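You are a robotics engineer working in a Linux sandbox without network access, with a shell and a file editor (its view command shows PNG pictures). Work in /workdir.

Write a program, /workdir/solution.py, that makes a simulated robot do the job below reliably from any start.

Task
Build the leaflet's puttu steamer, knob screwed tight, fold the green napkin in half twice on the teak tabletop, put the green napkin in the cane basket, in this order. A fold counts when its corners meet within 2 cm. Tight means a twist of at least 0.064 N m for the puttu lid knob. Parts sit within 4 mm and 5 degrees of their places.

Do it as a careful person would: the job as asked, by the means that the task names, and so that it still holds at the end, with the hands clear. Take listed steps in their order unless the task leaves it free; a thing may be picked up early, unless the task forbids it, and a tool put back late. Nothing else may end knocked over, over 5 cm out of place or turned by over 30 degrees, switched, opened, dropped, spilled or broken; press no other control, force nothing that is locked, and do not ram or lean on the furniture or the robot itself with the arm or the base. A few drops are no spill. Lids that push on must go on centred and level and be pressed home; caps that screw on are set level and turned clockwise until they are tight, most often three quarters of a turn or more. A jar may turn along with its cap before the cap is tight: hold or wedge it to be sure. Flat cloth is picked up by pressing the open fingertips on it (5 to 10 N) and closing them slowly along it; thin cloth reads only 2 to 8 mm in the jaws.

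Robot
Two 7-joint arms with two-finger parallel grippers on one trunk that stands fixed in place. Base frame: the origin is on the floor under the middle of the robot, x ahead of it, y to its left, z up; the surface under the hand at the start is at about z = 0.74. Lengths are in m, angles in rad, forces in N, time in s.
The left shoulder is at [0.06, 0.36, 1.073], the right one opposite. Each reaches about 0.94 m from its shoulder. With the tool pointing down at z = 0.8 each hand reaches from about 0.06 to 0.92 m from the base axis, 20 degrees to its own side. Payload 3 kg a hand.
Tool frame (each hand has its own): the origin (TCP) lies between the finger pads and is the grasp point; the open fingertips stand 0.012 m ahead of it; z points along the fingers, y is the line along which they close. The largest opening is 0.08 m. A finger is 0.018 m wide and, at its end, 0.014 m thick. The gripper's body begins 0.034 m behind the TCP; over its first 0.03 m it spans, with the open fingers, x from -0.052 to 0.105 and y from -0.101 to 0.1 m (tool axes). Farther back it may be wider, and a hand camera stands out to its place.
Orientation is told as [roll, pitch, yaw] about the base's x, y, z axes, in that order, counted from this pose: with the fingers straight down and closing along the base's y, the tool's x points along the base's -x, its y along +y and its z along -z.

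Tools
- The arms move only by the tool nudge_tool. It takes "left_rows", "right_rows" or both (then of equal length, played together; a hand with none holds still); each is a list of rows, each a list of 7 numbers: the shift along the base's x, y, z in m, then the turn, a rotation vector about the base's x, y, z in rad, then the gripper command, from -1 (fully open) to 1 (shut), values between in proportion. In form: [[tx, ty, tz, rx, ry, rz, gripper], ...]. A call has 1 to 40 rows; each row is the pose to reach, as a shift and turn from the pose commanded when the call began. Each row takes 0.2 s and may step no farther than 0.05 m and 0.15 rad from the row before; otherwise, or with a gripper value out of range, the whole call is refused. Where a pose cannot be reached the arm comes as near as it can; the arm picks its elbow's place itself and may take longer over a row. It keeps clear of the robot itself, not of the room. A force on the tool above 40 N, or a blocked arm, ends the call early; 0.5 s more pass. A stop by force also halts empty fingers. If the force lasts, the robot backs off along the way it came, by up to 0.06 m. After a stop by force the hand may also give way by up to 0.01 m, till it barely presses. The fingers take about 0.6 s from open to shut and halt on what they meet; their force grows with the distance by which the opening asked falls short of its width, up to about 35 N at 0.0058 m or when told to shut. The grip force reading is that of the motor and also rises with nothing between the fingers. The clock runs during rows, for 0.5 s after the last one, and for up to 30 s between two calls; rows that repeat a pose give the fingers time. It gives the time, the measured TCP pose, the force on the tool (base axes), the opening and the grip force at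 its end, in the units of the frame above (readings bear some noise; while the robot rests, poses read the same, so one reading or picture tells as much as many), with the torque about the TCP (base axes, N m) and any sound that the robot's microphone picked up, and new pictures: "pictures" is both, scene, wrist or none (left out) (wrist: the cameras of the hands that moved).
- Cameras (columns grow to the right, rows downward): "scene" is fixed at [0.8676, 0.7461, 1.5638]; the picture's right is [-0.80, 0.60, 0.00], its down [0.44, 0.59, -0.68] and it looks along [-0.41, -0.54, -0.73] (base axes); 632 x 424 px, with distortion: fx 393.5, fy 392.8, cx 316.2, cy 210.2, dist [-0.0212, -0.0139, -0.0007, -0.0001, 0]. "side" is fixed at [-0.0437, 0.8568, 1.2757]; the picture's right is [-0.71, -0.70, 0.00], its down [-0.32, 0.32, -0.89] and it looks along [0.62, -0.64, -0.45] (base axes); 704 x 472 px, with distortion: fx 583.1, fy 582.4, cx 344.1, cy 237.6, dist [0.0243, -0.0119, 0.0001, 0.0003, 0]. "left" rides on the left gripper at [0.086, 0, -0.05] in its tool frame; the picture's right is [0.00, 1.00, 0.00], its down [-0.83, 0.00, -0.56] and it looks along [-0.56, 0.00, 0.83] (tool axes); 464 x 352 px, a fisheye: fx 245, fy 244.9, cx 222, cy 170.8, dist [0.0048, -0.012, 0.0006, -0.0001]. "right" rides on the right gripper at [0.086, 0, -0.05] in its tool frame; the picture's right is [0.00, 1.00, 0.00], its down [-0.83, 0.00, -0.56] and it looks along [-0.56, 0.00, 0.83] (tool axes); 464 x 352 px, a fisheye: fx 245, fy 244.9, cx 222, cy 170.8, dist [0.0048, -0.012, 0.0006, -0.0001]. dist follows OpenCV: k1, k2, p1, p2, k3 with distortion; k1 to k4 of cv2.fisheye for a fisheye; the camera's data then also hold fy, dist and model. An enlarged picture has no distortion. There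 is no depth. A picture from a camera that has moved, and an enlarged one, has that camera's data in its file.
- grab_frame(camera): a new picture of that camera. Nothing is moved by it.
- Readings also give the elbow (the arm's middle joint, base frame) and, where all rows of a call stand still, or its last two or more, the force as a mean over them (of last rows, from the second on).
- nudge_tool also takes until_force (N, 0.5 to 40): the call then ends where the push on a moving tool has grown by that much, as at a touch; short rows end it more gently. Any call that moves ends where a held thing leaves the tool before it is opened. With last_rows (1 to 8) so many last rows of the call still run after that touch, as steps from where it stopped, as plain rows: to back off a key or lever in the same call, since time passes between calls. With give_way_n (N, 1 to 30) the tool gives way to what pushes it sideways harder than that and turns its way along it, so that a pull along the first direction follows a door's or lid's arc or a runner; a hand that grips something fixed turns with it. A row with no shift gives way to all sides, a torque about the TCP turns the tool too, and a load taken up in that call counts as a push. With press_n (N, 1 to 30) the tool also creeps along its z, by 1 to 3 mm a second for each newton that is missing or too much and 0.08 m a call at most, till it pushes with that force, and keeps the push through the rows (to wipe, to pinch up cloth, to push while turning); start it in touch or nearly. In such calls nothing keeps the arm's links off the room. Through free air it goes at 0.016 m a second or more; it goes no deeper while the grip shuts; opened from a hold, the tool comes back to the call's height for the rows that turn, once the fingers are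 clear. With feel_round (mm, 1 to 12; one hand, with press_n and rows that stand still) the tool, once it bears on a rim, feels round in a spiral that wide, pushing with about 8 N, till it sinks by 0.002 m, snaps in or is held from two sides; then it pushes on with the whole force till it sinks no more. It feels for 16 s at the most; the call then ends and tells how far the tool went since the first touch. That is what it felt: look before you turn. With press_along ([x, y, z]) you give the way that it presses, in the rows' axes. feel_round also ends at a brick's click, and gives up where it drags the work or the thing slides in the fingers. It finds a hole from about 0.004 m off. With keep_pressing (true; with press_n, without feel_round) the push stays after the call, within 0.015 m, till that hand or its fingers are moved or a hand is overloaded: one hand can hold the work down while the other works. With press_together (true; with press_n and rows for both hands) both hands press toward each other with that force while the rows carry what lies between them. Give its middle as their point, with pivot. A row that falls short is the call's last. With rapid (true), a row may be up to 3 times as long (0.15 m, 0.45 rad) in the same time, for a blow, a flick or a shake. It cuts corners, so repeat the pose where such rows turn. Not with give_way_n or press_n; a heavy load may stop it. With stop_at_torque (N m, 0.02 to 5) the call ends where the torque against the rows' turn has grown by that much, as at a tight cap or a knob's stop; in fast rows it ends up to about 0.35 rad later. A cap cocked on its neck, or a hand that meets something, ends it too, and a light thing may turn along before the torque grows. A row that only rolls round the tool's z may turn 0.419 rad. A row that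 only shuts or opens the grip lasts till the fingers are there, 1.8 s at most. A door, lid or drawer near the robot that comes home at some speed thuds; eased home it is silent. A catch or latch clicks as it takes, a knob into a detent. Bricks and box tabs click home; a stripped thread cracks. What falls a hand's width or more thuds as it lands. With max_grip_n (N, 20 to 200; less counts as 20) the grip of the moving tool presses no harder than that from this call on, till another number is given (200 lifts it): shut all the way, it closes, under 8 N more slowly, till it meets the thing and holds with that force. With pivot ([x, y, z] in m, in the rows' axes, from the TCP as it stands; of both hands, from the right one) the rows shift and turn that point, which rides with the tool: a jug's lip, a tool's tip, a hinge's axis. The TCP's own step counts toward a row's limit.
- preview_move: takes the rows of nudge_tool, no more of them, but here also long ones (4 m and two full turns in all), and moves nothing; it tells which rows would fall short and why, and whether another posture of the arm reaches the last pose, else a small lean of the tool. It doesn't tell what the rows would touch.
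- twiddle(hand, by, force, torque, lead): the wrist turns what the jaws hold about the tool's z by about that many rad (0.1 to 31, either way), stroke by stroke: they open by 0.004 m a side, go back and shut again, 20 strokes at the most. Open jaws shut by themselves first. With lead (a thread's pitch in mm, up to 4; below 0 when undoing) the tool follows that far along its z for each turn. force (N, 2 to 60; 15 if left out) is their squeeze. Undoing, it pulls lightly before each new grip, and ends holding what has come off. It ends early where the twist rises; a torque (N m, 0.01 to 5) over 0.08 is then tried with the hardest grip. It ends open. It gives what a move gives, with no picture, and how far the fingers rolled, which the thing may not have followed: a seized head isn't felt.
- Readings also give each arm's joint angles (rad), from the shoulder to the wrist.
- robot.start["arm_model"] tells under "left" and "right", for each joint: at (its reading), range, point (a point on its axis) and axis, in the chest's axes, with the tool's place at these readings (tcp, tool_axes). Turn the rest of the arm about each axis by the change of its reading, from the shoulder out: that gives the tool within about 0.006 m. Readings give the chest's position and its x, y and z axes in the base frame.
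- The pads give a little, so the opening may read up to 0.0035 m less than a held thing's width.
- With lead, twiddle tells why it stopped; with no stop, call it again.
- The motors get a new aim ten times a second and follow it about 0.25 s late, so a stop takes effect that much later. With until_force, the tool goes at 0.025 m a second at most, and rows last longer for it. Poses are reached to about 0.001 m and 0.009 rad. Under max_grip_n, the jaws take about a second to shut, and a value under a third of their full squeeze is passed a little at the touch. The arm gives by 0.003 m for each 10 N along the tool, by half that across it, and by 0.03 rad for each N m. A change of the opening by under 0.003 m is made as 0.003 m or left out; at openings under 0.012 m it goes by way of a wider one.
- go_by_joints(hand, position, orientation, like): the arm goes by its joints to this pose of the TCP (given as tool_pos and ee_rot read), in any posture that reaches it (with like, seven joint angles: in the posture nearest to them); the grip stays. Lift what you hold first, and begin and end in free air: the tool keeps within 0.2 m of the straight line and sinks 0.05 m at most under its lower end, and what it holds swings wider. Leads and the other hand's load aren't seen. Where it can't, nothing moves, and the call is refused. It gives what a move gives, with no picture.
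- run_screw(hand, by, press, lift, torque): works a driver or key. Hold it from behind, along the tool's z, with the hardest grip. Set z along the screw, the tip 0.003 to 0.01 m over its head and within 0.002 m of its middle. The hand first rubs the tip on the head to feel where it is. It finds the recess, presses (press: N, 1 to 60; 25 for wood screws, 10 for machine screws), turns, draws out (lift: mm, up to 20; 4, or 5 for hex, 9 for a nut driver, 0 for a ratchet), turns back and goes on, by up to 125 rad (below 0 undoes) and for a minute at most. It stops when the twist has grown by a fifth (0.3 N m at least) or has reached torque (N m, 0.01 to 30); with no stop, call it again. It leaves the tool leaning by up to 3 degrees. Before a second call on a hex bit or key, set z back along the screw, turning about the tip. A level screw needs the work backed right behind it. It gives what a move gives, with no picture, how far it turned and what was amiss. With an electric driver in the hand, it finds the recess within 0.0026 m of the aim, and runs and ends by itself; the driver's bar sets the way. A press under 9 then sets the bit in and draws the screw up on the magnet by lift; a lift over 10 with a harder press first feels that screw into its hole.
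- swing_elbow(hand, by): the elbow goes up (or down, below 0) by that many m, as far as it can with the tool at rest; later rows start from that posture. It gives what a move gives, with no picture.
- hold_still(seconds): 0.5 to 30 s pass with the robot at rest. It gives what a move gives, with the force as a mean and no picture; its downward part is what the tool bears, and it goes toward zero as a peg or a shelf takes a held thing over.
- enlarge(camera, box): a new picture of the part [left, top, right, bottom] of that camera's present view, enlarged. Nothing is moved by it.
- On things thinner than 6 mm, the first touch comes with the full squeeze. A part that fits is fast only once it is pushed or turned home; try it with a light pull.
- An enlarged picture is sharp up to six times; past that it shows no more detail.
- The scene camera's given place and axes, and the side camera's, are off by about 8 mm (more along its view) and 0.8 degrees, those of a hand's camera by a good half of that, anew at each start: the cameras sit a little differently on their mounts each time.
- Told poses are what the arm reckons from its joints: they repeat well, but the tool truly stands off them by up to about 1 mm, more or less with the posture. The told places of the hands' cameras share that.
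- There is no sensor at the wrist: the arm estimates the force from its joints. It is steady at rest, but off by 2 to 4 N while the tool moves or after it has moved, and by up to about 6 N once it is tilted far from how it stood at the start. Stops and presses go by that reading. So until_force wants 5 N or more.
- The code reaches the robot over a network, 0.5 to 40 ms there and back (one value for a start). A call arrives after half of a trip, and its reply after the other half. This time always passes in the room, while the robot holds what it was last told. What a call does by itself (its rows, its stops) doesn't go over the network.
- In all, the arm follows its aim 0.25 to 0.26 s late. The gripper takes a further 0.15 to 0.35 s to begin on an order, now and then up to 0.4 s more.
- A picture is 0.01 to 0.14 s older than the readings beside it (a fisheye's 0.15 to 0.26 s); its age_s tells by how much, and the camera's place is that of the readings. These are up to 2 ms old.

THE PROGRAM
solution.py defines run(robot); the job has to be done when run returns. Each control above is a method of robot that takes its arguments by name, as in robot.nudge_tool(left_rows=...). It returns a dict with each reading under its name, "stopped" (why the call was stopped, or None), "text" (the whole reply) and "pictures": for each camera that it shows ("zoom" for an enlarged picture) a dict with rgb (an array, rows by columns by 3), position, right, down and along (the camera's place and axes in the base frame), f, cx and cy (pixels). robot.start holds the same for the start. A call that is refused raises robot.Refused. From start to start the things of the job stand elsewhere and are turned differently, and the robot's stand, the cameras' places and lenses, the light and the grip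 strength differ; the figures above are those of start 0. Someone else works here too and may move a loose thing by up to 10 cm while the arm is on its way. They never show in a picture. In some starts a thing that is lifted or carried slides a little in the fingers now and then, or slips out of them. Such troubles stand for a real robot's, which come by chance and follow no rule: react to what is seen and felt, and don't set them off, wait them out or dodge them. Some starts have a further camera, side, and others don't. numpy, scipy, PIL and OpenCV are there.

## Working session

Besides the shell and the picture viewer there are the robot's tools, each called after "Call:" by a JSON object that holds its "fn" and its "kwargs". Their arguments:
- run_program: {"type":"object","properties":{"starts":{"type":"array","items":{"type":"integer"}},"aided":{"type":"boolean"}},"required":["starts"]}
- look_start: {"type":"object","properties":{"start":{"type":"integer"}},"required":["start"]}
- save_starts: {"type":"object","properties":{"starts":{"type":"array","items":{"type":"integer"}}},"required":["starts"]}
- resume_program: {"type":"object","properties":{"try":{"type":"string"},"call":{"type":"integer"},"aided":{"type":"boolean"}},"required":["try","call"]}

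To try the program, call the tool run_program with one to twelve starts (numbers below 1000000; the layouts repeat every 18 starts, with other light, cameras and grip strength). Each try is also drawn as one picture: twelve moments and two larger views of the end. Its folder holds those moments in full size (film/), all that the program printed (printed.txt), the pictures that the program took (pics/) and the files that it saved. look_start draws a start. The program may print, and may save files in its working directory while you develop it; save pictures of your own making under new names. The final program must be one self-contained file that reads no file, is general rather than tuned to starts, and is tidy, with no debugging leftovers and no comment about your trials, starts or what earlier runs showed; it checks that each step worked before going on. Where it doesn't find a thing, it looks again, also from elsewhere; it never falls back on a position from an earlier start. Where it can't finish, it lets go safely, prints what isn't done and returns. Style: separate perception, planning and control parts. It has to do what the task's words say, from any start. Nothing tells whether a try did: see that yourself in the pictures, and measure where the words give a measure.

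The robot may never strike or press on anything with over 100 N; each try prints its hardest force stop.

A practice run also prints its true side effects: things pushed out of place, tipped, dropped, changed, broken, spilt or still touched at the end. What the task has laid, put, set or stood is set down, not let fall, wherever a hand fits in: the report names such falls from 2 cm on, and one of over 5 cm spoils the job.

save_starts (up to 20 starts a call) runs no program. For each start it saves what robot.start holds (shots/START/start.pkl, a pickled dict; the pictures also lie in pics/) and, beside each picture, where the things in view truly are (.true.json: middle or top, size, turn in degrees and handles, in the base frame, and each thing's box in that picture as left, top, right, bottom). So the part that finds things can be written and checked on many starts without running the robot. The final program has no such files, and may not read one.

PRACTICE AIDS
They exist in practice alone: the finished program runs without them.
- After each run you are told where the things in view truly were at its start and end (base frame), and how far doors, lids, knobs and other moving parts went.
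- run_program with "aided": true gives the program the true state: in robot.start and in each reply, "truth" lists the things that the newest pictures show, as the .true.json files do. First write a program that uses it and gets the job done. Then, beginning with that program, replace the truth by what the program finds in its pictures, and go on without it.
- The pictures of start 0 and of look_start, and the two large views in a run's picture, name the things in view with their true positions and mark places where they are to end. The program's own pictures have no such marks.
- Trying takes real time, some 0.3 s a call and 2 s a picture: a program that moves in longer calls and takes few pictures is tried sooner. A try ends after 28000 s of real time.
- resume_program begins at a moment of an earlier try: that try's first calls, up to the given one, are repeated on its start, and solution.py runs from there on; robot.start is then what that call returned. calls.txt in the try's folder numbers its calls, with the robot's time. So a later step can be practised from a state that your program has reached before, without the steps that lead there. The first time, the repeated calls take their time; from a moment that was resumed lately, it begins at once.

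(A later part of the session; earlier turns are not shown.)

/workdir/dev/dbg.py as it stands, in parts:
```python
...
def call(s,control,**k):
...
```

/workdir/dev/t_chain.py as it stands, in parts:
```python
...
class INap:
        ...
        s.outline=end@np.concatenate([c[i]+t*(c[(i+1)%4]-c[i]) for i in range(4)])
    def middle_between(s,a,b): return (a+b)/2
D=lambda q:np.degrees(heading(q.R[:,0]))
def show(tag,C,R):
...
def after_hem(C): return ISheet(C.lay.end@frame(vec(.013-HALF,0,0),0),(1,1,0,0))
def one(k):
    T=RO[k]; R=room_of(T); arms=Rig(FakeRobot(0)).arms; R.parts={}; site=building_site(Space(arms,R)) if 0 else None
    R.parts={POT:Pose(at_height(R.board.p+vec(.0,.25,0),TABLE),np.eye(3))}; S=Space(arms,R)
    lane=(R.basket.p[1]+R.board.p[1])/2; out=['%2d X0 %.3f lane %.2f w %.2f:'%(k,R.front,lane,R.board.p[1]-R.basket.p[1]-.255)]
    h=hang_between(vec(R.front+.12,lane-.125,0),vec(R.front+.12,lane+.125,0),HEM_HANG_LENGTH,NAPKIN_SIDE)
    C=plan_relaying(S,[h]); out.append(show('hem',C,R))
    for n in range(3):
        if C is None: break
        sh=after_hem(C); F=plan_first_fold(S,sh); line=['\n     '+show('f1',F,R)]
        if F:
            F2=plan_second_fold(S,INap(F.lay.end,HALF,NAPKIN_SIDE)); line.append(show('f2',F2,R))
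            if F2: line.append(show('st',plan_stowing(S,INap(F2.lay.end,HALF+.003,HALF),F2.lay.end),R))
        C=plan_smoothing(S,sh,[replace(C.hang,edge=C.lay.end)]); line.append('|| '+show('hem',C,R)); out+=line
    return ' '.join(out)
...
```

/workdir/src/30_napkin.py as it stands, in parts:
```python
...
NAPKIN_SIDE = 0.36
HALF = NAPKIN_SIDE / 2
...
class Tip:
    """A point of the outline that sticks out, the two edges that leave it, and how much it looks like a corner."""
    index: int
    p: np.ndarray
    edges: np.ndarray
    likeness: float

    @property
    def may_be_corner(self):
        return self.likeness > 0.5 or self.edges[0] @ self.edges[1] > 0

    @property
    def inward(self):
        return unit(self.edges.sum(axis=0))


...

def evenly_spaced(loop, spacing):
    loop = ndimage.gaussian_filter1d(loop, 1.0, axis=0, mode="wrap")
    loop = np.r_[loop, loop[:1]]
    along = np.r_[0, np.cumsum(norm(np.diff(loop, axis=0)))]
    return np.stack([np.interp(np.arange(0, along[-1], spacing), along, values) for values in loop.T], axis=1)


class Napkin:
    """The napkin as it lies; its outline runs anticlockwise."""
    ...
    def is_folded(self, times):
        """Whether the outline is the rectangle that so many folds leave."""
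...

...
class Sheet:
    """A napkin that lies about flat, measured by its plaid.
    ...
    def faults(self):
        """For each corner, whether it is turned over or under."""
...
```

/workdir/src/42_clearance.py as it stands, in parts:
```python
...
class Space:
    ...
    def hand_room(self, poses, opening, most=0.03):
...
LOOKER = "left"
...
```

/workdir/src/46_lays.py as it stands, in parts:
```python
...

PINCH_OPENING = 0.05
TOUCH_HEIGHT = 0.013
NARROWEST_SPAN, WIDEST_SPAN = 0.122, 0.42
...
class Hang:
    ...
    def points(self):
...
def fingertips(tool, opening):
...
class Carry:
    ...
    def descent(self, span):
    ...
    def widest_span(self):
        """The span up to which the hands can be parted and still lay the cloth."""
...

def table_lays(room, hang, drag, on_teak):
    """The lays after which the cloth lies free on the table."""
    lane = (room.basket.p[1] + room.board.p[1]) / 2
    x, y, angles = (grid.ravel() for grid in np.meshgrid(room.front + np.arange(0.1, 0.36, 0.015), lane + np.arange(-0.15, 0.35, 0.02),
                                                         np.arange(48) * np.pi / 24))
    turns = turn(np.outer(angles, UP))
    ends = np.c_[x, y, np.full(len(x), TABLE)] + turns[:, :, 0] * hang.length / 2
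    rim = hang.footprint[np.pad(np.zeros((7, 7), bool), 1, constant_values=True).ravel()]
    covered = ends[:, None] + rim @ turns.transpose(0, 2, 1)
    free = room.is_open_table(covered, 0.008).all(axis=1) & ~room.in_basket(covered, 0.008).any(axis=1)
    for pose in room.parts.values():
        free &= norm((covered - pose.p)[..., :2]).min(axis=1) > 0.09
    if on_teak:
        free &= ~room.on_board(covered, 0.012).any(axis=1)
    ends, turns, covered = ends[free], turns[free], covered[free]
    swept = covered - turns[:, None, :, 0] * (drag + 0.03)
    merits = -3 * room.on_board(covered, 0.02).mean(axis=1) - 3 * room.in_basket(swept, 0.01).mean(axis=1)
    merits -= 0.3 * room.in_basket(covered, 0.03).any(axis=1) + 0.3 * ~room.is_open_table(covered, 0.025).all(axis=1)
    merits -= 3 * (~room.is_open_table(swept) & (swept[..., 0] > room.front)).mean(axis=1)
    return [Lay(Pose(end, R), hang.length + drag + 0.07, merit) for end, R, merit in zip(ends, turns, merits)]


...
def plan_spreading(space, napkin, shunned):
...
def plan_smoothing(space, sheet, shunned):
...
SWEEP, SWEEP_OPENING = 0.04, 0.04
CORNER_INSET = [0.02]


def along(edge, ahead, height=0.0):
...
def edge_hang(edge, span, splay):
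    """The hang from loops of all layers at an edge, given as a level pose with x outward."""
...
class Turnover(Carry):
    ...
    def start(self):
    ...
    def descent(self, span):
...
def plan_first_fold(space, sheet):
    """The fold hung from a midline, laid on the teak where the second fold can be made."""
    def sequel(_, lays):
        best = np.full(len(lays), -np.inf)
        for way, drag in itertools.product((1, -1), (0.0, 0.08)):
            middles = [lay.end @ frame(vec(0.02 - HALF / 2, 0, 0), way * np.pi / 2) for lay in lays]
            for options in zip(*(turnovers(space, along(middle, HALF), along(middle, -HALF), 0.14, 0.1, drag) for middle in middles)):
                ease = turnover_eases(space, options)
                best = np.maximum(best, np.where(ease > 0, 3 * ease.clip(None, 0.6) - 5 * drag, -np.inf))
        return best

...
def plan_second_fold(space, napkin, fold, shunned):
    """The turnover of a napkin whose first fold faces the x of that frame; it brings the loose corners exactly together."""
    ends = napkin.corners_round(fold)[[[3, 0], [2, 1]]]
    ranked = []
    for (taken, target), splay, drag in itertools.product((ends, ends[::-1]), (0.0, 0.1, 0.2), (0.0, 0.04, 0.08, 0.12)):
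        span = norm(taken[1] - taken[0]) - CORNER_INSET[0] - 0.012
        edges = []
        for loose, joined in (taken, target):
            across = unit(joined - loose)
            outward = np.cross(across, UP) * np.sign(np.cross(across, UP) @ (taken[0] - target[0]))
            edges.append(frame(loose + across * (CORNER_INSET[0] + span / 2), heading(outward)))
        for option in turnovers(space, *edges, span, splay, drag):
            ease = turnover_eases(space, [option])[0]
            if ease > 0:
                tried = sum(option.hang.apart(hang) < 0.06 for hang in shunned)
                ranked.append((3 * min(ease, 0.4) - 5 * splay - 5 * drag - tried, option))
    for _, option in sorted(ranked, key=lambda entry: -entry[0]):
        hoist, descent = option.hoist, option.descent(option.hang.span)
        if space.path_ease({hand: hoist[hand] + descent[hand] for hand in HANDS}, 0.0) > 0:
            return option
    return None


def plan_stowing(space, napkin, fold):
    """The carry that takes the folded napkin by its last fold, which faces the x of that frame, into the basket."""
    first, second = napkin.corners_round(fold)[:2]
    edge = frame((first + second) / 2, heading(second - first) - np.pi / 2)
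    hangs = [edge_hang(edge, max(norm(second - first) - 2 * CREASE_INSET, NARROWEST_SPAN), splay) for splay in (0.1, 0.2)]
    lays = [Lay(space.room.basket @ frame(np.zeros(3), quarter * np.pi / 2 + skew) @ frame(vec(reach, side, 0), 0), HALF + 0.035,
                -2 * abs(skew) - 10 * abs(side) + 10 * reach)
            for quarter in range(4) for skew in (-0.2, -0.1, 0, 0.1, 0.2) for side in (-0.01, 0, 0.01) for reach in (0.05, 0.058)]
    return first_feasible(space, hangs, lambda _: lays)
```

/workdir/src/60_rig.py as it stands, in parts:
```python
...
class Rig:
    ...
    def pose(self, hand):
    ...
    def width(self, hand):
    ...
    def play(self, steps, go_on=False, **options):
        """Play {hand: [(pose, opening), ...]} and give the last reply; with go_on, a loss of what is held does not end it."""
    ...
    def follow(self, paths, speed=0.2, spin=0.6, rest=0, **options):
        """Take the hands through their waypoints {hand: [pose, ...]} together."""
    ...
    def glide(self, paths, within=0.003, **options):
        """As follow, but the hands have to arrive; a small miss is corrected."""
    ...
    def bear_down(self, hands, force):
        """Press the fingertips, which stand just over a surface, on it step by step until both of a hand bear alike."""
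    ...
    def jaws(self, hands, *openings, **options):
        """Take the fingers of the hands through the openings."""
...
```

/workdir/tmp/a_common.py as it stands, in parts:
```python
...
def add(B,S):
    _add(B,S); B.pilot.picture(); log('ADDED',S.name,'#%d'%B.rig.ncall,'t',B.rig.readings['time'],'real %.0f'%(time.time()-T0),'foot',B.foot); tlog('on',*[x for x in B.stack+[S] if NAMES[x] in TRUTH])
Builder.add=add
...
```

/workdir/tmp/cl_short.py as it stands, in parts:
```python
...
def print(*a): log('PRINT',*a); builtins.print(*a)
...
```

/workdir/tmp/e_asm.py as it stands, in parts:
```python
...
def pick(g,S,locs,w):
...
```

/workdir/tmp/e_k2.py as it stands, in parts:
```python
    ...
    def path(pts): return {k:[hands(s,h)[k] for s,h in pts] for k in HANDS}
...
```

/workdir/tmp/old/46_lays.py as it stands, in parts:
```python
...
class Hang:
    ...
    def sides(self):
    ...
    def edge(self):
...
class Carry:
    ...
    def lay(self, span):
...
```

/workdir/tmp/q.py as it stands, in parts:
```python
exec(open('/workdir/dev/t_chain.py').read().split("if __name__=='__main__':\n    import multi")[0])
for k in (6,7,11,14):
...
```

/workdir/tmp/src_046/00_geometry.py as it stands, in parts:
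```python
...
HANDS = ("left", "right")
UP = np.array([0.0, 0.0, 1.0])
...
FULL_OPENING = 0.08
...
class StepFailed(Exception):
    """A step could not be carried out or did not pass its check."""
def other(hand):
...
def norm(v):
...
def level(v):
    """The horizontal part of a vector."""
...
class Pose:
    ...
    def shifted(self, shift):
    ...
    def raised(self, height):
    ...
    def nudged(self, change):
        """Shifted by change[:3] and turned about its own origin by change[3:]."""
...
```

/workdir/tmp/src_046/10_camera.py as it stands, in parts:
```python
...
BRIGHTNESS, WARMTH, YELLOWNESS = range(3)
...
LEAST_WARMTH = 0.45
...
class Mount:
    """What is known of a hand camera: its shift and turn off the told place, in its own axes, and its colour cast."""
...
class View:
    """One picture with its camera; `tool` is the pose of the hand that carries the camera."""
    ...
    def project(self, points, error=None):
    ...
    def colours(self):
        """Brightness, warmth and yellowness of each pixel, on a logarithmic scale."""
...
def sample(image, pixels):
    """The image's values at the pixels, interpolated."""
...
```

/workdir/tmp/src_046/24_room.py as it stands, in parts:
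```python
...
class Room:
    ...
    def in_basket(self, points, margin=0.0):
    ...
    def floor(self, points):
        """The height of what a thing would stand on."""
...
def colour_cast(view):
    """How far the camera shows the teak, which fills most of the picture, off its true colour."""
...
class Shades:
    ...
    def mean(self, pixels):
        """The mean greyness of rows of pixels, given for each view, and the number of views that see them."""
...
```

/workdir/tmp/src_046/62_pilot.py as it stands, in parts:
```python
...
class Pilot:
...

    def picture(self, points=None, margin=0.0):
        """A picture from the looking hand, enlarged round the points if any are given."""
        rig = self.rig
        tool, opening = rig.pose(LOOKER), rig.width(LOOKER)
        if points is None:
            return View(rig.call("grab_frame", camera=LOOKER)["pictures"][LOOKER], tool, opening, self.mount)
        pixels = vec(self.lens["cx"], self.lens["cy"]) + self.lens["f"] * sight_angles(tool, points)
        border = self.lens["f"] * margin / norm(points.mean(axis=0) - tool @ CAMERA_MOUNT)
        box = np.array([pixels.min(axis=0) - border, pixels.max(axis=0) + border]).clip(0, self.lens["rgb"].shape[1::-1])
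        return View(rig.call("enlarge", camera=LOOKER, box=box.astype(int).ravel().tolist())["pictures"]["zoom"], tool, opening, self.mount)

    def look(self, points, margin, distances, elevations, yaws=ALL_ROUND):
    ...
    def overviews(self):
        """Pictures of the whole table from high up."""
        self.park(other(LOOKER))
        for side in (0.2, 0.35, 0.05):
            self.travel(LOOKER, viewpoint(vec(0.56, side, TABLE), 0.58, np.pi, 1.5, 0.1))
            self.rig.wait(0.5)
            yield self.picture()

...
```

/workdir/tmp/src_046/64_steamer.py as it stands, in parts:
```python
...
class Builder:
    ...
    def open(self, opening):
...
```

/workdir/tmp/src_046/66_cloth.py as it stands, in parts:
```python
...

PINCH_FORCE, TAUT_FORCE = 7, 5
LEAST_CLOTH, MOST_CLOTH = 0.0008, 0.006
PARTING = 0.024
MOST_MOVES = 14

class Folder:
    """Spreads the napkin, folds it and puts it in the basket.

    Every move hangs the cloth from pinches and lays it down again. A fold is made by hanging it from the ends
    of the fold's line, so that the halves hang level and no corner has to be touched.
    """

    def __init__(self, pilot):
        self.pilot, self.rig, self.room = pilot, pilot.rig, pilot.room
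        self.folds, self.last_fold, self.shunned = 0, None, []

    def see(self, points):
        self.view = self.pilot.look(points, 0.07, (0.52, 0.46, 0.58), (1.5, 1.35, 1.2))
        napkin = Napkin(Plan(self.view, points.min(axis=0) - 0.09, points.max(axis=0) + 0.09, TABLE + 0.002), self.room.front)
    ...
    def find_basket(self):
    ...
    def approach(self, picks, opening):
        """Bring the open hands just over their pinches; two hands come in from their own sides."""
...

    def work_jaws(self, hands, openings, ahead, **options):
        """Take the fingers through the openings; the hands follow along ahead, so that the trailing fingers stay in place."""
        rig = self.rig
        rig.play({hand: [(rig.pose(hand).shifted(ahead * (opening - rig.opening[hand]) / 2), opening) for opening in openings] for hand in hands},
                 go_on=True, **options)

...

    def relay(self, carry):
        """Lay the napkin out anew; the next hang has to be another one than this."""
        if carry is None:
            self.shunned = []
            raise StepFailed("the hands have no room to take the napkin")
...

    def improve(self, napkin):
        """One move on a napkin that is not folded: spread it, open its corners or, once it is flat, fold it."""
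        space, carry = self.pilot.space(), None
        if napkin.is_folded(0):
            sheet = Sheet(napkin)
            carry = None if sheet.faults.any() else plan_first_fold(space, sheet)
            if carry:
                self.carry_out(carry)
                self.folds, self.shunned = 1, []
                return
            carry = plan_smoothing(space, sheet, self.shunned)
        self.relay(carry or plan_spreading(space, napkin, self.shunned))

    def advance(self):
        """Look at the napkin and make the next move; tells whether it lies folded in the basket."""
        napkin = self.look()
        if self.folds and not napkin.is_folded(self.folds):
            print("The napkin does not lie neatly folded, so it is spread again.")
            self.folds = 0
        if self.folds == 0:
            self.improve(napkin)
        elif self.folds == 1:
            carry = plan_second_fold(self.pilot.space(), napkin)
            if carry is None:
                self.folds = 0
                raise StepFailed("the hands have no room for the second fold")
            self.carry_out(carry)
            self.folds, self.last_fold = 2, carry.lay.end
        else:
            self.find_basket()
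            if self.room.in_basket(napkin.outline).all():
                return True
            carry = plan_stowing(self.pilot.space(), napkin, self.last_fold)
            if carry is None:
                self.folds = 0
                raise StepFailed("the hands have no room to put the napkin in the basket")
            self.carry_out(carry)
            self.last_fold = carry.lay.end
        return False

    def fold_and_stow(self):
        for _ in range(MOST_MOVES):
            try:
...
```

```bash
cd /workdir; python3 - <<'E'
import re
p='src/66_cloth.py'; s=open(p).read()
a=s.index('    def work_jaws'); b=s.index('    def relay')
s=s[:a]+'''    def work_jaws(self, hands, openings, ahead, dip=0.0):
        """Take the fingers through the openings.

        The hands follow along ahead, so that the trailing fingers stay in place, and tip so as to dip the leading ones.
        """
        rig, steps = self.rig, {}
        for hand in hands:
            shares = (np.array(openings) - rig.opening[hand]) / (openings[-1] - rig.opening[hand])
            change = np.r_[ahead * (openings[-1] - rig.opening[hand]) / 2, dip * np.cross(UP, ahead)]
            steps[hand] = [(rig.pose(hand).nudged(share * change), opening) for share, opening in zip(shares, openings)]
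        rig.play(steps, go_on=True)

    def pinch(self, carry):
        """Press the fingertips on the cloth and close them."""
        rig, hang, picks = self.rig, carry.hang, carry.picks
        rig.glide({hand: [pick.raised(0.003)] for hand, pick in picks.items()}, speed=0.12)
        rig.bear_down(picks, PINCH_FORCE)
        openings = np.linspace(hang.opening, 0.014, int(hang.opening / 0.009) + 3 * hang.pinned)[1:]
        self.work_jaws(picks, [*openings, 0.0, 0.0], hang.edge.R[:, 0] * hang.pinned, EDGE_DIP)
        for _ in range(3):
            if max(map(rig.width, picks)) > MOST_CLOTH:
                rig.jaws(picks, 0.0, 0.0)
        if not self.holding(picks):
            raise StepFailed("a pinch came up empty")

    def holding(self, hands):
        return all(self.rig.width(hand) > LEAST_CLOTH for hand in hands)

    def draw_taut(self, carry):
        """Part the hands till the held edge pulls; gives the span at which it is straight but not strained."""
        rig = self.rig
        tops = {hand: path[:1] for hand, path in carry.descent(carry.widest_span()).items()}
        pulled = rig.follow(tops, speed=0.02, until_force=TAUT_FORCE)["stopped"]
        return max(carry.hang.span, norm(rig.pose("left").p - rig.pose("right").p) - 0.015 * bool(pulled))

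    def smooth_out(self, hands, ahead):
        """Open the fingers on the cloth: the trailing ones hold it down while the leading ones stroke it out ahead."""
        widest = widest_release(self.pilot.space(), [self.rig.pose(hand) for hand in hands], ahead)
        self.rig.bear_down(hands, STROKING_FORCE)
        self.work_jaws(hands, [*np.arange(0.012, widest - 0.003, 0.008), widest, widest], ahead)

    def lift_off(self, hands):
        """Part the fingers, if they are still shut, and take them away."""
        rig = self.rig
        if min(rig.opening[hand] for hand in hands) < PARTING:
            rig.jaws(hands, 0.014, PARTING, PARTING)
        rig.follow({hand: [rig.pose(hand).raised(0.05)] for hand in hands}, speed=0.1)
        rig.opening.update({hand: FULL_OPENING for hand in hands})
        rig.follow({hand: [rig.pose(hand).shifted(0.04 * level(rig.pose(hand).R[:, 0]) + UP * 0.08)] for hand in hands})

    def miss(self, paths, stop):
        return max(norm(path[stop].p - self.rig.pose(hand).p) for hand, path in paths.items())

    def lower(self, carry, descent):
        """Follow the descent; where the hands cannot, they go back down the way that they came."""
        self.rig.follow(descent, speed=0.12, rest=1, go_on=True)
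        if self.miss(descent, -1) > 0.02:
            trail = {hand: [carry.picks[hand].raised(0.015), *hoist, *descent[hand]] for hand, hoist in carry.hoist.items()}
            nearest = min(range(len(next(iter(trail.values())))), key=lambda stop: self.miss(trail, stop))
            self.rig.follow({hand: path[max(0, nearest - 1)::-1] for hand, path in trail.items()}, speed=0.12, go_on=True)
            raise StepFailed("the hands could not follow their way")
        if not self.holding(descent):
            raise StepFailed("the napkin slipped out of the fingers")

    def carry_out(self, carry):
        """Take the napkin up and lay it down as planned; if that fails, it is set down and let go."""
        hang, hands, hoist = carry.hang, list(carry.sides), carry.hoist
        self.approach(carry.picks, hang.opening)
        try:
            self.pinch(carry)
            self.rig.follow(hoist, speed=0.16, rest=4, go_on=True)
            self.room.napkin = carry.lay.end @ hang.footprint
            is_up = self.holding(hands) and self.miss(hoist, -1) < 0.01
            self.lower(carry, carry.descent(self.draw_taut(carry) if hang.slack and is_up else hang.span))
            self.smooth_out(hands, carry.lay.end.R[:, 0])
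        finally:
            self.lift_off(hands)

    def lifts_all_layers(self, turnover):
        """Whether the table is bare where the raised edge lay."""
        spots = turnover.vacated
        return self.holding(HANDS) and all(cloth_share(self.pilot.glance(hand), spots[hand]) < 0.2 for hand in HANDS)

    def brush_out(self, turnover):
        """Let go of the edge that was carried over, and brush its loops out flat."""
        rig, onward = self.rig, -turnover.lay.end.R[:, 0]
        self.work_jaws(HANDS, (0.014, 0.022, 0.031, SWEEP_OPENING, SWEEP_OPENING), onward)
        rig.follow({hand: [rig.pose(hand).shifted(onward * SWEEP)] for hand in HANDS}, speed=0.04)

    def turn_over(self, turnover):
        """Carry one edge over onto the opposite one; it is put down again if one of its layers does not come along."""
        rig, span = self.rig, turnover.hang.span
        self.approach(turnover.picks, turnover.hang.opening)
        try:
            self.pinch(turnover)
            rig.follow(turnover.hoist, speed=0.08, rest=1, go_on=True)
            if not self.lifts_all_layers(turnover):
                rig.follow(turnover.hands([turnover.start.raised(0.02), turnover.start.raised(0.004)], span), speed=0.08, go_on=True)
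                self.smooth_out(HANDS, turnover.start.R[:, 0])
                raise StepFailed("a layer stayed on the table")
            self.lower(turnover, turnover.descent(span))
            self.brush_out(turnover)
        finally:
            self.lift_off(HANDS)

'''+s[b:]
a=s.index('    def improve'); b=s.index('    def fold_and_stow')
s=s[:a]+'''    def improve(self, napkin):
        """One move on a napkin that is not folded: spread it, open its corners or, once it is flat, fold it."""
        space, carry = self.pilot.space(), None
        if napkin.is_folded(0):
            sheet = Sheet(napkin)
            carry = None if sheet.faults.any() else plan_first_fold(space, sheet)
            if carry:
                self.carry_out(carry)
                self.folds, self.shunned = [carry.lay.end], []
                return
            carry = plan_smoothing(space, sheet, self.shunned)
        self.relay(carry or plan_spreading(space, napkin, self.shunned))

    def fold_again(self, napkin):
        turnover = plan_second_fold(self.pilot.space(), napkin, self.folds[0], self.shunned)
        if turnover is None:
            self.folds = []
            raise StepFailed("the hands have no room for the second fold")
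        self.shunned.append(turnover.hang)
        self.turn_over(turnover)
        self.folds.append(turnover.fold)

    def stow(self, napkin):
        carry = plan_stowing(self.pilot.space(), napkin, self.folds[-1])
        if carry is None:
            self.folds = []
            raise StepFailed("the hands have no room to put the napkin in the basket")
        self.carry_out(carry)
        self.folds[-1] = carry.lay.end

    def advance(self):
        """Look at the napkin and make the next move; tells whether it lies folded in the basket."""
        napkin = self.look()
        while self.folds and not napkin.is_folded(len(self.folds)):
            print(f"Fold {len(self.folds)} is not neat and has to be made again.")
            self.folds.pop()
        if len(self.folds) == 2:
            self.find_basket()
            if self.room.in_basket(napkin.outline).all():
                return True
        (self.improve, self.fold_again, self.stow)[len(self.folds)](napkin)
        return False

'''+s[b:]
s=s.replace('''PINCH_FORCE, TAUT_FORCE = 7, 5
LEAST_CLOTH, MOST_CLOTH = 0.0008, 0.006
PARTING = 0.024
''','''PINCH_FORCE, STROKING_FORCE, TAUT_FORCE = 8, 4, 5
LEAST_CLOTH, MOST_CLOTH = 0.0008, 0.006
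EDGE_DIP = 0.04
''')
s=s.replace('''    Every move hangs the cloth from pinches and lays it down again. A fold is made by hanging it from the ends
    of the fold's line, so that the halves hang level and no corner has to be touched.
''','''    It is spread by hanging it from pinches and laying it down again. The first fold is made by hanging it from
    the ends of a midline, the second by carrying one end over onto the other. `folds` holds a frame for each
    fold made, whose x the fold faces.
''')
s=s.replace("self.folds, self.last_fold, self.shunned = 0, None, []","self.folds, self.shunned = [], []")
open(p,'w').write(s)

p='src/46_lays.py'; s=open(p).read()
s=s.replace("PINCH_OPENING = 0.05\n","PINCH_OPENING, PARTING = 0.05, 0.024\n")
s=s.replace('''def table_lays(room''','''def widest_release(space, poses, ahead):
    """How far the hands at these poses can open ahead, the trailing fingers staying in place, without meeting anything."""
    for opening in (0.044, 0.034):
        opened = [pose.shifted(ahead * opening / 2) for pose in poses]
        even = all(np.ptp(space.room.floor(fingertips(pose, opening + 0.008))) == 0 for pose in opened)
        if even and space.hand_room(opened, opening).min() > 0.005:
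            return opening
    return PARTING


def table_lays(room''')
s=s.replace('''    @property
    def sweep_end(self):''','''    @property
    def vacated(self):
        """For each hand, points of the table that are bare once it has lifted the edge."""
        x, y = (grid.ravel() for grid in np.meshgrid(np.linspace(0.008, 0.03, 12), np.linspace(-0.025, 0.015, 20)))
        return {hand: self.start @ np.c_[x, side * (self.hang.span / 2 + y), 0 * x] for hand, side in self.sides.items()}

    @property
    def sweep_end(self):''')
open(p,'w').write(s)

p='src/30_napkin.py'; s=open(p).read()
s=s.replace('''def evenly_spaced(''','''def cloth_share(view, points):
    """The share of these points of the teak that the view shows to be covered."""
    return np.mean(sample(view.colours[..., WARMTH], view.project(points)) < LEAST_WARMTH)


def evenly_spaced(''')
open(p,'w').write(s)

p='src/62_pilot.py'; s=open(p).read()
s=s.replace('''    def picture(self, points=None, margin=0.0):
        """A picture from the looking hand, enlarged round the points if any are given."""
        rig = self.rig
        tool, opening = rig.pose(LOOKER), rig.width(LOOKER)
        if points is None:
            return View(rig.call("grab_frame", camera=LOOKER)["pictures"][LOOKER], tool, opening, self.mount)
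''','''    def glance(self, hand):
        """The whole picture of a hand's camera; that of the hand which does not look about is taken to show mostly teak."""
        rig = self.rig
        view = View(rig.call("grab_frame", camera=hand)["pictures"][hand], rig.pose(hand), rig.width(hand), self.mount)
        if hand != LOOKER:
            view.mount = Mount(cast=colour_cast(view))
        return view

    def picture(self, points, margin):
        """A picture from the looking hand, enlarged round the points."""
        rig = self.rig
        tool, opening = rig.pose(LOOKER), rig.width(LOOKER)
''')
s=s.replace("yield self.picture()","yield self.glance(LOOKER)")
open(p,'w').write(s)
E
sed -i 's/B.pilot.picture()/B.pilot.glance(LOOKER)/' tmp/a_common.py
grep -n "signal" src/*.py; grep -n "picture()" src/*.py dev/dbg.py tmp/c_common.py tmp/cl_short.py; cat dev/lib.py
```

```text
src/00_geometry.py:14:from scipy import ndimage, signal
import glob,os,pickle,json,time,sys
exec(''.join(open(f).read() for f in sorted(glob.glob('/workdir/src/*.py'))))
np.set_printoptions(precision=4,suppress=True,linewidth=170)
def start(s): return pickle.load(open(f'/workdir/shots/{s}/start.pkl','rb'))
class FakeRobot:
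    Refused=Exception
    def __init__(s,n): s.start=start(n)
def load(f,mount=None):
    p=pickle.load(open(f,'rb')); v=View(p,Pose(*p['tool']),p.get('opening',.08),mount or Mount()); v.truth={t['name']+('T' if 'top' in t else ''):t for t in p.get('truth') or []}; return v
NAMES={POT:'puttu pot',NOZZLE:'steam nozzle',CUP:'puttu cup',SIEVE:'sieve disc',LID:'puttu cup lid',KNOB:'puttu lid knob'}
def middle(part,pose): return pose@vec(.0245*(part is CUP),0,part.height/2)
def draw(v,poses,k=2):
    im=cv2.resize(v.rgb[:,:,::-1],None,fx=k,fy=k,interpolation=cv2.INTER_CUBIC)
    for m,q in poses.items():
        e=Edges(m,q,v,.001)
        for u,a in zip(v.project(q@e.points),e.agreement): cv2.circle(im,tuple(np.round((u+.5)*k-.5).astype(int)),1,(0,int(255*a),int(255*(1-a))),-1)
    return im
def vload(f):
    d=pickle.load(open(f,'rb')); v=View.__new__(View); v.mount=Mount(d.pop('error'),d.pop('cast'))
    for k,x in d.items(): setattr(v,k,Pose(*x) if k in('told','tool') else x)
    v.told=Pose(v.tool@CAMERA_MOUNT,v.told.R)
    return v
```

```bash
cd /workdir; sed -i 's/^from scipy import ndimage, signal/from scipy import ndimage/' src/00_geometry.py; python3 - <<'E'
p='dev/t_chain.py'; s=open(p).read()
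s=s.replace("    def middle_between(s,a,b): return (a+b)/2","    corners_round=Napkin.corners_round")
s=s.replace("""F2=plan_second_fold(S,INap(F.lay.end,HALF,NAPKIN_SIDE)); line.append(show('f2',F2,R))
            if F2: line.append(show('st',plan_stowing(S,INap(F2.lay.end,HALF+.003,HALF),F2.lay.end),R))""",
"""t=time.time(); F2=plan_second_fold(S,INap(F.lay.end,HALF-.005,NAPKIN_SIDE),F.lay.end,[]); line.append(show('f2',F2,R)+(' sp%.1f dr%.2f %.0fs'%(F2.hang.splay,F2.lay.run,time.time()-t) if F2 else ''))
            if F2:
                St=plan_stowing(S,INap(along(F2.fold,-.02),HALF+.003,HALF-.005),F2.fold); line.append(show('st',St,R)+(' sp%.1f'%St.hang.splay if St else ''))""")
s=s.replace("sh=after_hem(C); F=plan_first_fold(S,sh); line=['\\n     '+show('f1',F,R)]","sh=after_hem(C); t=time.time(); F=plan_first_fold(S,sh); line=['\\n     '+show('f1',F,R)+' %.0fs'%(time.time()-t)]")
s=s.replace("for n in range(3):","for n in range(2):")
open(p,'w').write(s)
E
time python3 dev/t_chain.py 2>&1 | tail -60
```

```text
 0 X0 0.295 lane 0.03 w 0.41: hem -180>180(0.08,0.02) m-0.3 e0.8 
     f1 90>98(0.22,0.18) m-0.0 e1.0 3s f2 7>7(0.09,0.10) m0.0 e0.4 sp0.0 dr0.00 1s st 7>-7(0.25,-0.32) m0.6 e0.6 sp0.1 || hem -0>0(0.40,0.02)P m0.6 e0.9 
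     f1 -90>-105(0.24,-0.04) m-0.0 e1.0 3s f2 -15>-15(0.12,0.05) m0.0 e0.5 sp0.0 dr0.00 1s st -15>-7(0.25,-0.32) m0.6 e1.0 sp0.1 || hem -180>180(0.08,0.02) m-0.3 e0.8
 1 X0 0.345 lane 0.19 w 0.45: hem -180>172(0.07,0.22) m-0.2 e0.8 
     f1 172>90(0.22,0.26) m-0.0 e0.8 8s f2 180>-180(0.28,0.20) m0.0 e1.0 sp0.0 dr0.08 1s st -180>103(0.15,-0.11) m0.6 e0.8 sp0.1 || hem -8>0(0.37,0.20)P m1.0 e1.0 
     f1 -90>-90(0.23,0.07) m-0.0 e1.0 3s f2 180>180(0.30,0.14) m0.0 e1.0 sp0.0 dr0.08 1s st NONE || hem -180>172(0.07,0.22) m-0.2 e1.0
 2 X0 0.345 lane 0.07 w 0.39: hem -180>180(0.05,0.12) m-0.8 e0.8 
     f1 90>82(0.23,0.16) m-0.0 e1.0 3s f2 -8>-8(0.12,0.11) m0.0 e0.4 sp0.0 dr0.04 1s st -8>-11(0.26,-0.26) m0.6 e1.0 sp0.1 || hem 0>-8(0.42,0.06)P m0.3 e1.0 
     f1 -7>-75(0.27,-0.00) m-0.0 e0.8 9s f2 -165>-165(0.28,0.07) m0.0 e0.8 sp0.0 dr0.12 1s st NONE || hem 172>172(0.07,0.12) m-0.8 e0.9
 3 X0 0.295 lane 0.06 w 0.43: hem -180>180(0.08,0.07) m-0.0 e0.8 
     f1 90>105(0.21,0.13) m-0.0 e1.0 3s f2 15>15(0.09,0.03) m0.0 e0.3 sp0.0 dr0.00 1s st 15>0(0.29,-0.28) m0.4 e0.7 sp0.1 || hem -0>0(0.40,0.07)P m1.0 e1.0 
     f1 -90>-98(0.25,-0.01) m-0.0 e1.0 3s f2 -8>-8(0.12,0.07) m0.0 e0.4 sp0.0 dr0.00 1s st -8>0(0.29,-0.28) m0.4 e1.0 sp0.1 || hem -180>180(0.08,0.07) m-0.0 e0.9
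 4 X0 0.245 lane 0.08 w 0.45: hem -180>172(0.14,0.10) m-0.3 e0.8 
     f1 82>90(0.27,0.16) m-0.0 e1.0 3s f2 0>0(0.12,0.09) m0.0 e0.5 sp0.0 dr0.00 1s st 0>13(0.23,-0.26) m0.6 e0.3 sp0.2 || hem -8>-8(0.39,0.05)P m0.7 e0.6 
     f1 -98>-98(0.31,-0.01) m-0.0 e1.0 3s f2 -8>-8(0.18,0.07) m0.0 e0.4 sp0.0 dr0.00 1s st NONE || hem 172>172(0.14,0.10) m-0.3 e0.3
 5 X0 0.395 lane 0.19 w 0.40: hem -180>165(0.12,0.25) m-0.9 e0.8 
     f1 NONE 5s || hem NONE
 6 X0 0.295 lane 0.03 w 0.39: hem -180>158(0.16,0.10) m-1.1 e0.8 
     f1 68>75(0.26,0.12) m-0.0 e1.0 3s f2 -15>-15(0.10,0.09) m0.0 e0.6 sp0.0 dr0.00 1s st -15>-7(0.24,-0.31) m0.2 e1.0 sp0.1 || hem -22>0(0.37,0.04)P m0.2 e0.2 
     f1 -90>-105(0.24,-0.04) m-0.0 e1.0 3s f2 -15>-15(0.12,0.05) m0.0 e0.5 sp0.0 dr0.00 1s st -15>-7(0.24,-0.31) m0.2 e0.3 sp0.1 || hem -180>158(0.16,0.10) m-1.1 e0.8
 7 X0 0.345 lane 0.24 w 0.39: hem -180>165(0.10,0.29) m-1.0 e0.8 
     f1 NONE 5s || hem -105>165(0.10,0.29) m-1.0 e0.8 
     f1 NONE 5s || hem -105>165(0.10,0.29) m-1.0 e0.8
 8 X0 0.345 lane 0.16 w 0.41: hem -180>180(0.05,0.15) m-0.3 e0.8 
     f1 90>90(0.27,0.22) m-0.0 e1.0 2s f2 -180>180(0.29,0.15) m0.0 e1.0 sp0.0 dr0.12 1s st -180>-176(0.12,-0.17) m0.6 e0.8 sp0.1 || hem -0>0(0.37,0.15)P m0.6 e1.0 
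     f1 90>90(0.27,0.22) m-0.0 e1.0 5s f2 -180>180(0.29,0.15) m0.0 e1.0 sp0.0 dr0.12 1s st -180>-176(0.12,-0.17) m0.6 e0.8 sp0.1 || hem -180>180(0.05,0.15) m-0.3 e0.8
 9 X0 0.345 lane 0.11 w 0.44: hem -180>-172(0.08,0.10) m-0.0 e0.8 
     f1 98>82(0.23,0.22) m-0.0 e1.0 3s f2 172>172(0.33,0.14) m0.0 e1.0 sp0.0 dr0.04 1s st 173>176(0.14,-0.23) m0.2 e1.0 sp0.1 || hem NONE
10 X0 0.295 lane 0.22 w 0.45: hem -180>165(0.13,0.23) m-0.0 e0.8 
     f1 -15>-90(0.22,0.12) m-0.0 e0.8 6s f2 180>180(0.32,0.19) m0.0 e0.5 sp0.0 dr0.04 1s st -180>172(0.09,-0.13) m0.6 e0.8 sp0.2 || hem -15>0(0.39,0.23)P m1.0 e0.9 
     f1 -90>-90(0.28,0.06) m-0.0 e1.0 3s f2 180>180(0.34,0.13) m0.0 e0.8 sp0.0 dr0.08 1s st NONE || hem -180>165(0.13,0.23) m-0.0 e0.3
11 X0 0.345 lane 0.18 w 0.36: hem -180>180(0.05,0.19) m-1.2 e0.8 
     f1 90>90(0.22,0.27) m-0.0 e1.0 3s f2 180>-180(0.28,0.21) m0.0 e1.0 sp0.2 dr0.08 1s st -180>-179(0.15,-0.13) m0.6 e0.8 sp0.1 || hem 0>-8(0.37,0.18)P m-0.4 e0.8 
     f1 173>90(0.22,0.27) m-0.0 e0.8 11s f2 180>-180(0.28,0.21) m0.0 e1.0 sp0.2 dr0.08 1s st -180>-179(0.15,-0.13) m0.6 e0.8 sp0.1 || hem 172>120(0.17,0.39) m-1.8 e1.0
12 X0 0.245 lane 0.04 w 0.47: hem -180>-172(0.10,0.03) m-0.0 e1.0 
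     f1 98>75(0.29,0.09) m-0.0 e1.0 3s f2 -15>-15(0.13,0.06) m0.0 e0.7 sp0.0 dr0.00 1s st -15>0(0.24,-0.33) m0.6 e0.5 sp0.2 || hem 8>0(0.43,0.05)P m1.0 e0.3 
     f1 -90>-83(0.25,0.00) m-0.0 e1.0 3s f2 -172>-172(0.38,0.09) m0.0 e1.0 sp0.0 dr0.00 1s st NONE || hem -180>-172(0.10,0.03) m-0.0 e1.0
13 X0 0.295 lane 0.11 w 0.40: hem -180>158(0.13,0.19) m-0.5 e0.8 
     f1 -113>-112(0.25,0.00) m-0.0 e0.8 5s f2 157>158(0.41,0.01) m0.0 e1.0 sp0.0 dr0.00 1s st NONE || hem -22>-15(0.40,0.06)P m0.3 e0.6 
     f1 -105>-112(0.25,0.00) m-0.0 e1.0 3s f2 157>158(0.41,0.01) m0.0 e1.0 sp0.0 dr0.00 1s st NONE || hem 165>158(0.13,0.19) m-0.5 e1.0
14 X0 0.345 lane 0.20 w 0.46: hem -180>165(0.10,0.24) m-0.4 e0.9 
     f1 NONE 5s || hem -15>-15(0.40,0.17)P m0.5 e0.8 
     f1 NONE 10s || hem 165>165(0.10,0.24) m-0.4 e1.0
15 X0 0.245 lane 0.17 w 0.41: hem -180>150(0.18,0.29) m-0.6 e0.6 
     f1 150>82(0.31,0.25) m-0.1 e0.7 3s f2 -7>-8(0.15,0.20) m0.0 e0.5 sp0.0 dr0.00 1s st NONE || hem -30>-15(0.38,0.22)P m-0.3 e1.0 
     f1 -15>-83(0.23,0.10) m-0.0 e1.0 8s f2 8>8(0.16,0.16) m0.0 e0.9 sp0.1 dr0.08 1s st 8>-58(0.22,-0.20) m0.5 e0.6 sp0.1 || hem 165>150(0.18,0.29) m-0.6 e0.2
16 X0 0.295 lane 0.10 w 0.47: hem -180>180(0.05,0.08) m-0.0 e1.0 
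     f1 90>82(0.26,0.17) m-0.0 e1.0 3s f2 -7>-7(0.11,0.12) m0.0 e0.5 sp0.0 dr0.00 1s st -8>3(0.26,-0.26) m0.6 e1.0 sp0.1 || hem -0>0(0.37,0.06)P m0.7 e1.0 
     f1 -90>-105(0.24,-0.02) m-0.0 e1.0 3s f2 165>165(0.40,0.01) m0.0 e1.0 sp0.0 dr0.00 1s st NONE || hem -180>165(0.18,0.13) m-0.1 e0.8
17 X0 0.245 lane 0.14 w 0.46: hem -180>180(0.19,0.13) m-0.0 e0.8 
     f1 90>82(0.32,0.16) m-0.0 e1.0 3s f2 -8>-8(0.17,0.11) m0.0 e0.4 sp0.0 dr0.00 1s st NONE || hem -0>-8(0.43,0.11)P m1.0 e0.3 
     f1 -98>-105(0.29,-0.01) m-0.0 e1.0 3s f2 165>165(0.44,0.02) m0.0 e1.0 sp0.0 dr0.00 1s st NONE || hem 172>172(0.19,0.15) m-0.0 e0.7
real	2m29.935s
user	4m44.193s
sys	0m1.784s
```

```bash
cd /workdir; python3 - <<'E'
p='src/46_lays.py'; s=open(p).read()
s=s.replace("itertools.product((1, -1), (0.0, 0.08)):","itertools.product((1, -1), (0.0, 0.07, 0.14)):")
s=s.replace("(0.0, 0.04, 0.08, 0.12)):","(0.0, 0.04, 0.08, 0.12, 0.16)):")
s=s.replace("""for splay in (0.1, 0.2)]
    lays""","""for splay in (0.1, 0.2)][:2 * TWO_HANDED[0]]
    hangs.append(edge_hang(edge, 0.0, 0.0))
    lays""")
s=s.replace("CORNER_INSET = [0.02]","CORNER_INSET = [0.02]\nTWO_HANDED = [True]")
open(p,'w').write(s)
E
sed -i "s/(' sp%.1f'%St.hang.splay if St else '')/(' sp%.1f %s'%(St.hang.splay,list(St.sides)) if St else '')/" dev/t_chain.py
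time python3 dev/t_chain.py 5 7 14 13 17 15 2>&1 | tail -60
```

```text
 5 X0 0.395 lane 0.19 w 0.40: hem -180>165(0.12,0.25) m-0.9 e0.8 
     f1 165>98(0.21,0.27) m-0.1 e0.8 4s f2 -172>-172(0.20,0.20) m0.0 e0.2 sp0.1 dr0.16 1s st -172>163(0.20,-0.12) m0.6 e0.2 sp0.1 ['left', 'right'] || hem NONE
 7 X0 0.345 lane 0.24 w 0.39: hem -180>165(0.10,0.29) m-1.0 e0.8 
     f1 165>90(0.25,0.31) m-0.0 e0.7 4s f2 180>-180(0.27,0.25) m0.0 e1.0 sp0.2 dr0.12 1s st -180>-170(0.12,-0.10) m0.6 e0.8 sp0.1 ['left', 'right'] || hem -105>165(0.10,0.29) m-1.0 e0.8 
     f1 165>90(0.25,0.31) m-0.0 e0.7 4s f2 180>-180(0.27,0.25) m0.0 e1.0 sp0.2 dr0.12 1s st -180>-170(0.12,-0.10) m0.6 e0.8 sp0.1 ['left', 'right'] || hem -105>165(0.10,0.29) m-1.0 e0.8
14 X0 0.345 lane 0.20 w 0.46: hem -180>165(0.10,0.24) m-0.4 e0.9 
     f1 165>90(0.25,0.26) m-0.0 e0.8 4s f2 180>-180(0.27,0.19) m0.0 e0.6 sp0.1 dr0.12 1s st -180>-179(0.19,-0.15) m0.6 e0.7 sp0.1 ['left', 'right'] || hem -15>-15(0.40,0.17)P m0.5 e0.8 
     f1 -15>-83(0.28,0.11) m-0.0 e0.8 11s f2 -172>-172(0.29,0.18) m0.0 e0.1 sp0.1 dr0.12 1s st -172>-179(0.19,-0.15) m0.6 e0.5 sp0.1 ['left', 'right'] || hem 165>165(0.10,0.24) m-0.4 e1.0
13 X0 0.295 lane 0.11 w 0.40: hem -180>158(0.13,0.19) m-0.5 e0.8 
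     f1 68>-83(0.23,0.06) m-0.0 e0.8 4s f2 -173>-173(0.33,0.14) m0.0 e0.8 sp0.0 dr0.04 1s st -173>167(0.12,-0.20) m0.6 e0.0 sp0.2 ['left', 'right'] || hem -22>-15(0.40,0.06)P m0.3 e0.6 
     f1 -105>-112(0.25,0.00) m-0.0 e1.0 4s f2 157>158(0.41,0.01) m0.0 e1.0 sp0.0 dr0.00 1s st 158>167(0.12,-0.20) m0.6 e1.0 sp0.0 ['left'] || hem 165>158(0.13,0.19) m-0.5 e1.0
17 X0 0.245 lane 0.14 w 0.46: hem -180>180(0.19,0.13) m-0.0 e0.8 
     f1 90>82(0.32,0.16) m-0.0 e1.0 4s f2 -8>-8(0.17,0.11) m0.0 e0.4 sp0.0 dr0.00 1s st -8>1(0.23,-0.22) m0.6 e1.0 sp0.0 ['left'] || hem -0>-8(0.43,0.11)P m1.0 e0.3 
     f1 -98>-105(0.29,-0.01) m-0.0 e1.0 4s f2 165>165(0.44,0.02) m0.0 e1.0 sp0.0 dr0.00 1s st 165>-179(0.11,-0.22) m0.6 e1.0 sp0.0 ['left'] || hem 172>172(0.19,0.15) m-0.0 e0.7
15 X0 0.245 lane 0.17 w 0.41: hem -180>150(0.18,0.29) m-0.6 e0.6 
     f1 150>82(0.29,0.27) m-0.0 e0.7 4s f2 -7>-7(0.18,0.22) m0.0 e0.5 sp0.0 dr0.04 1s st -8>-58(0.22,-0.20) m0.5 e1.0 sp0.1 ['left', 'right'] || hem -30>-15(0.38,0.22)P m-0.3 e1.0 
     f1 -15>-83(0.23,0.10) m-0.0 e1.0 13s f2 8>8(0.16,0.16) m0.0 e0.9 sp0.1 dr0.08 1s st 8>-58(0.22,-0.20) m0.5 e0.6 sp0.1 ['left', 'right'] || hem 165>150(0.18,0.29) m-0.6 e0.2
real	1m2.388s
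user	1m50.788s
sys	0m0.743s
```

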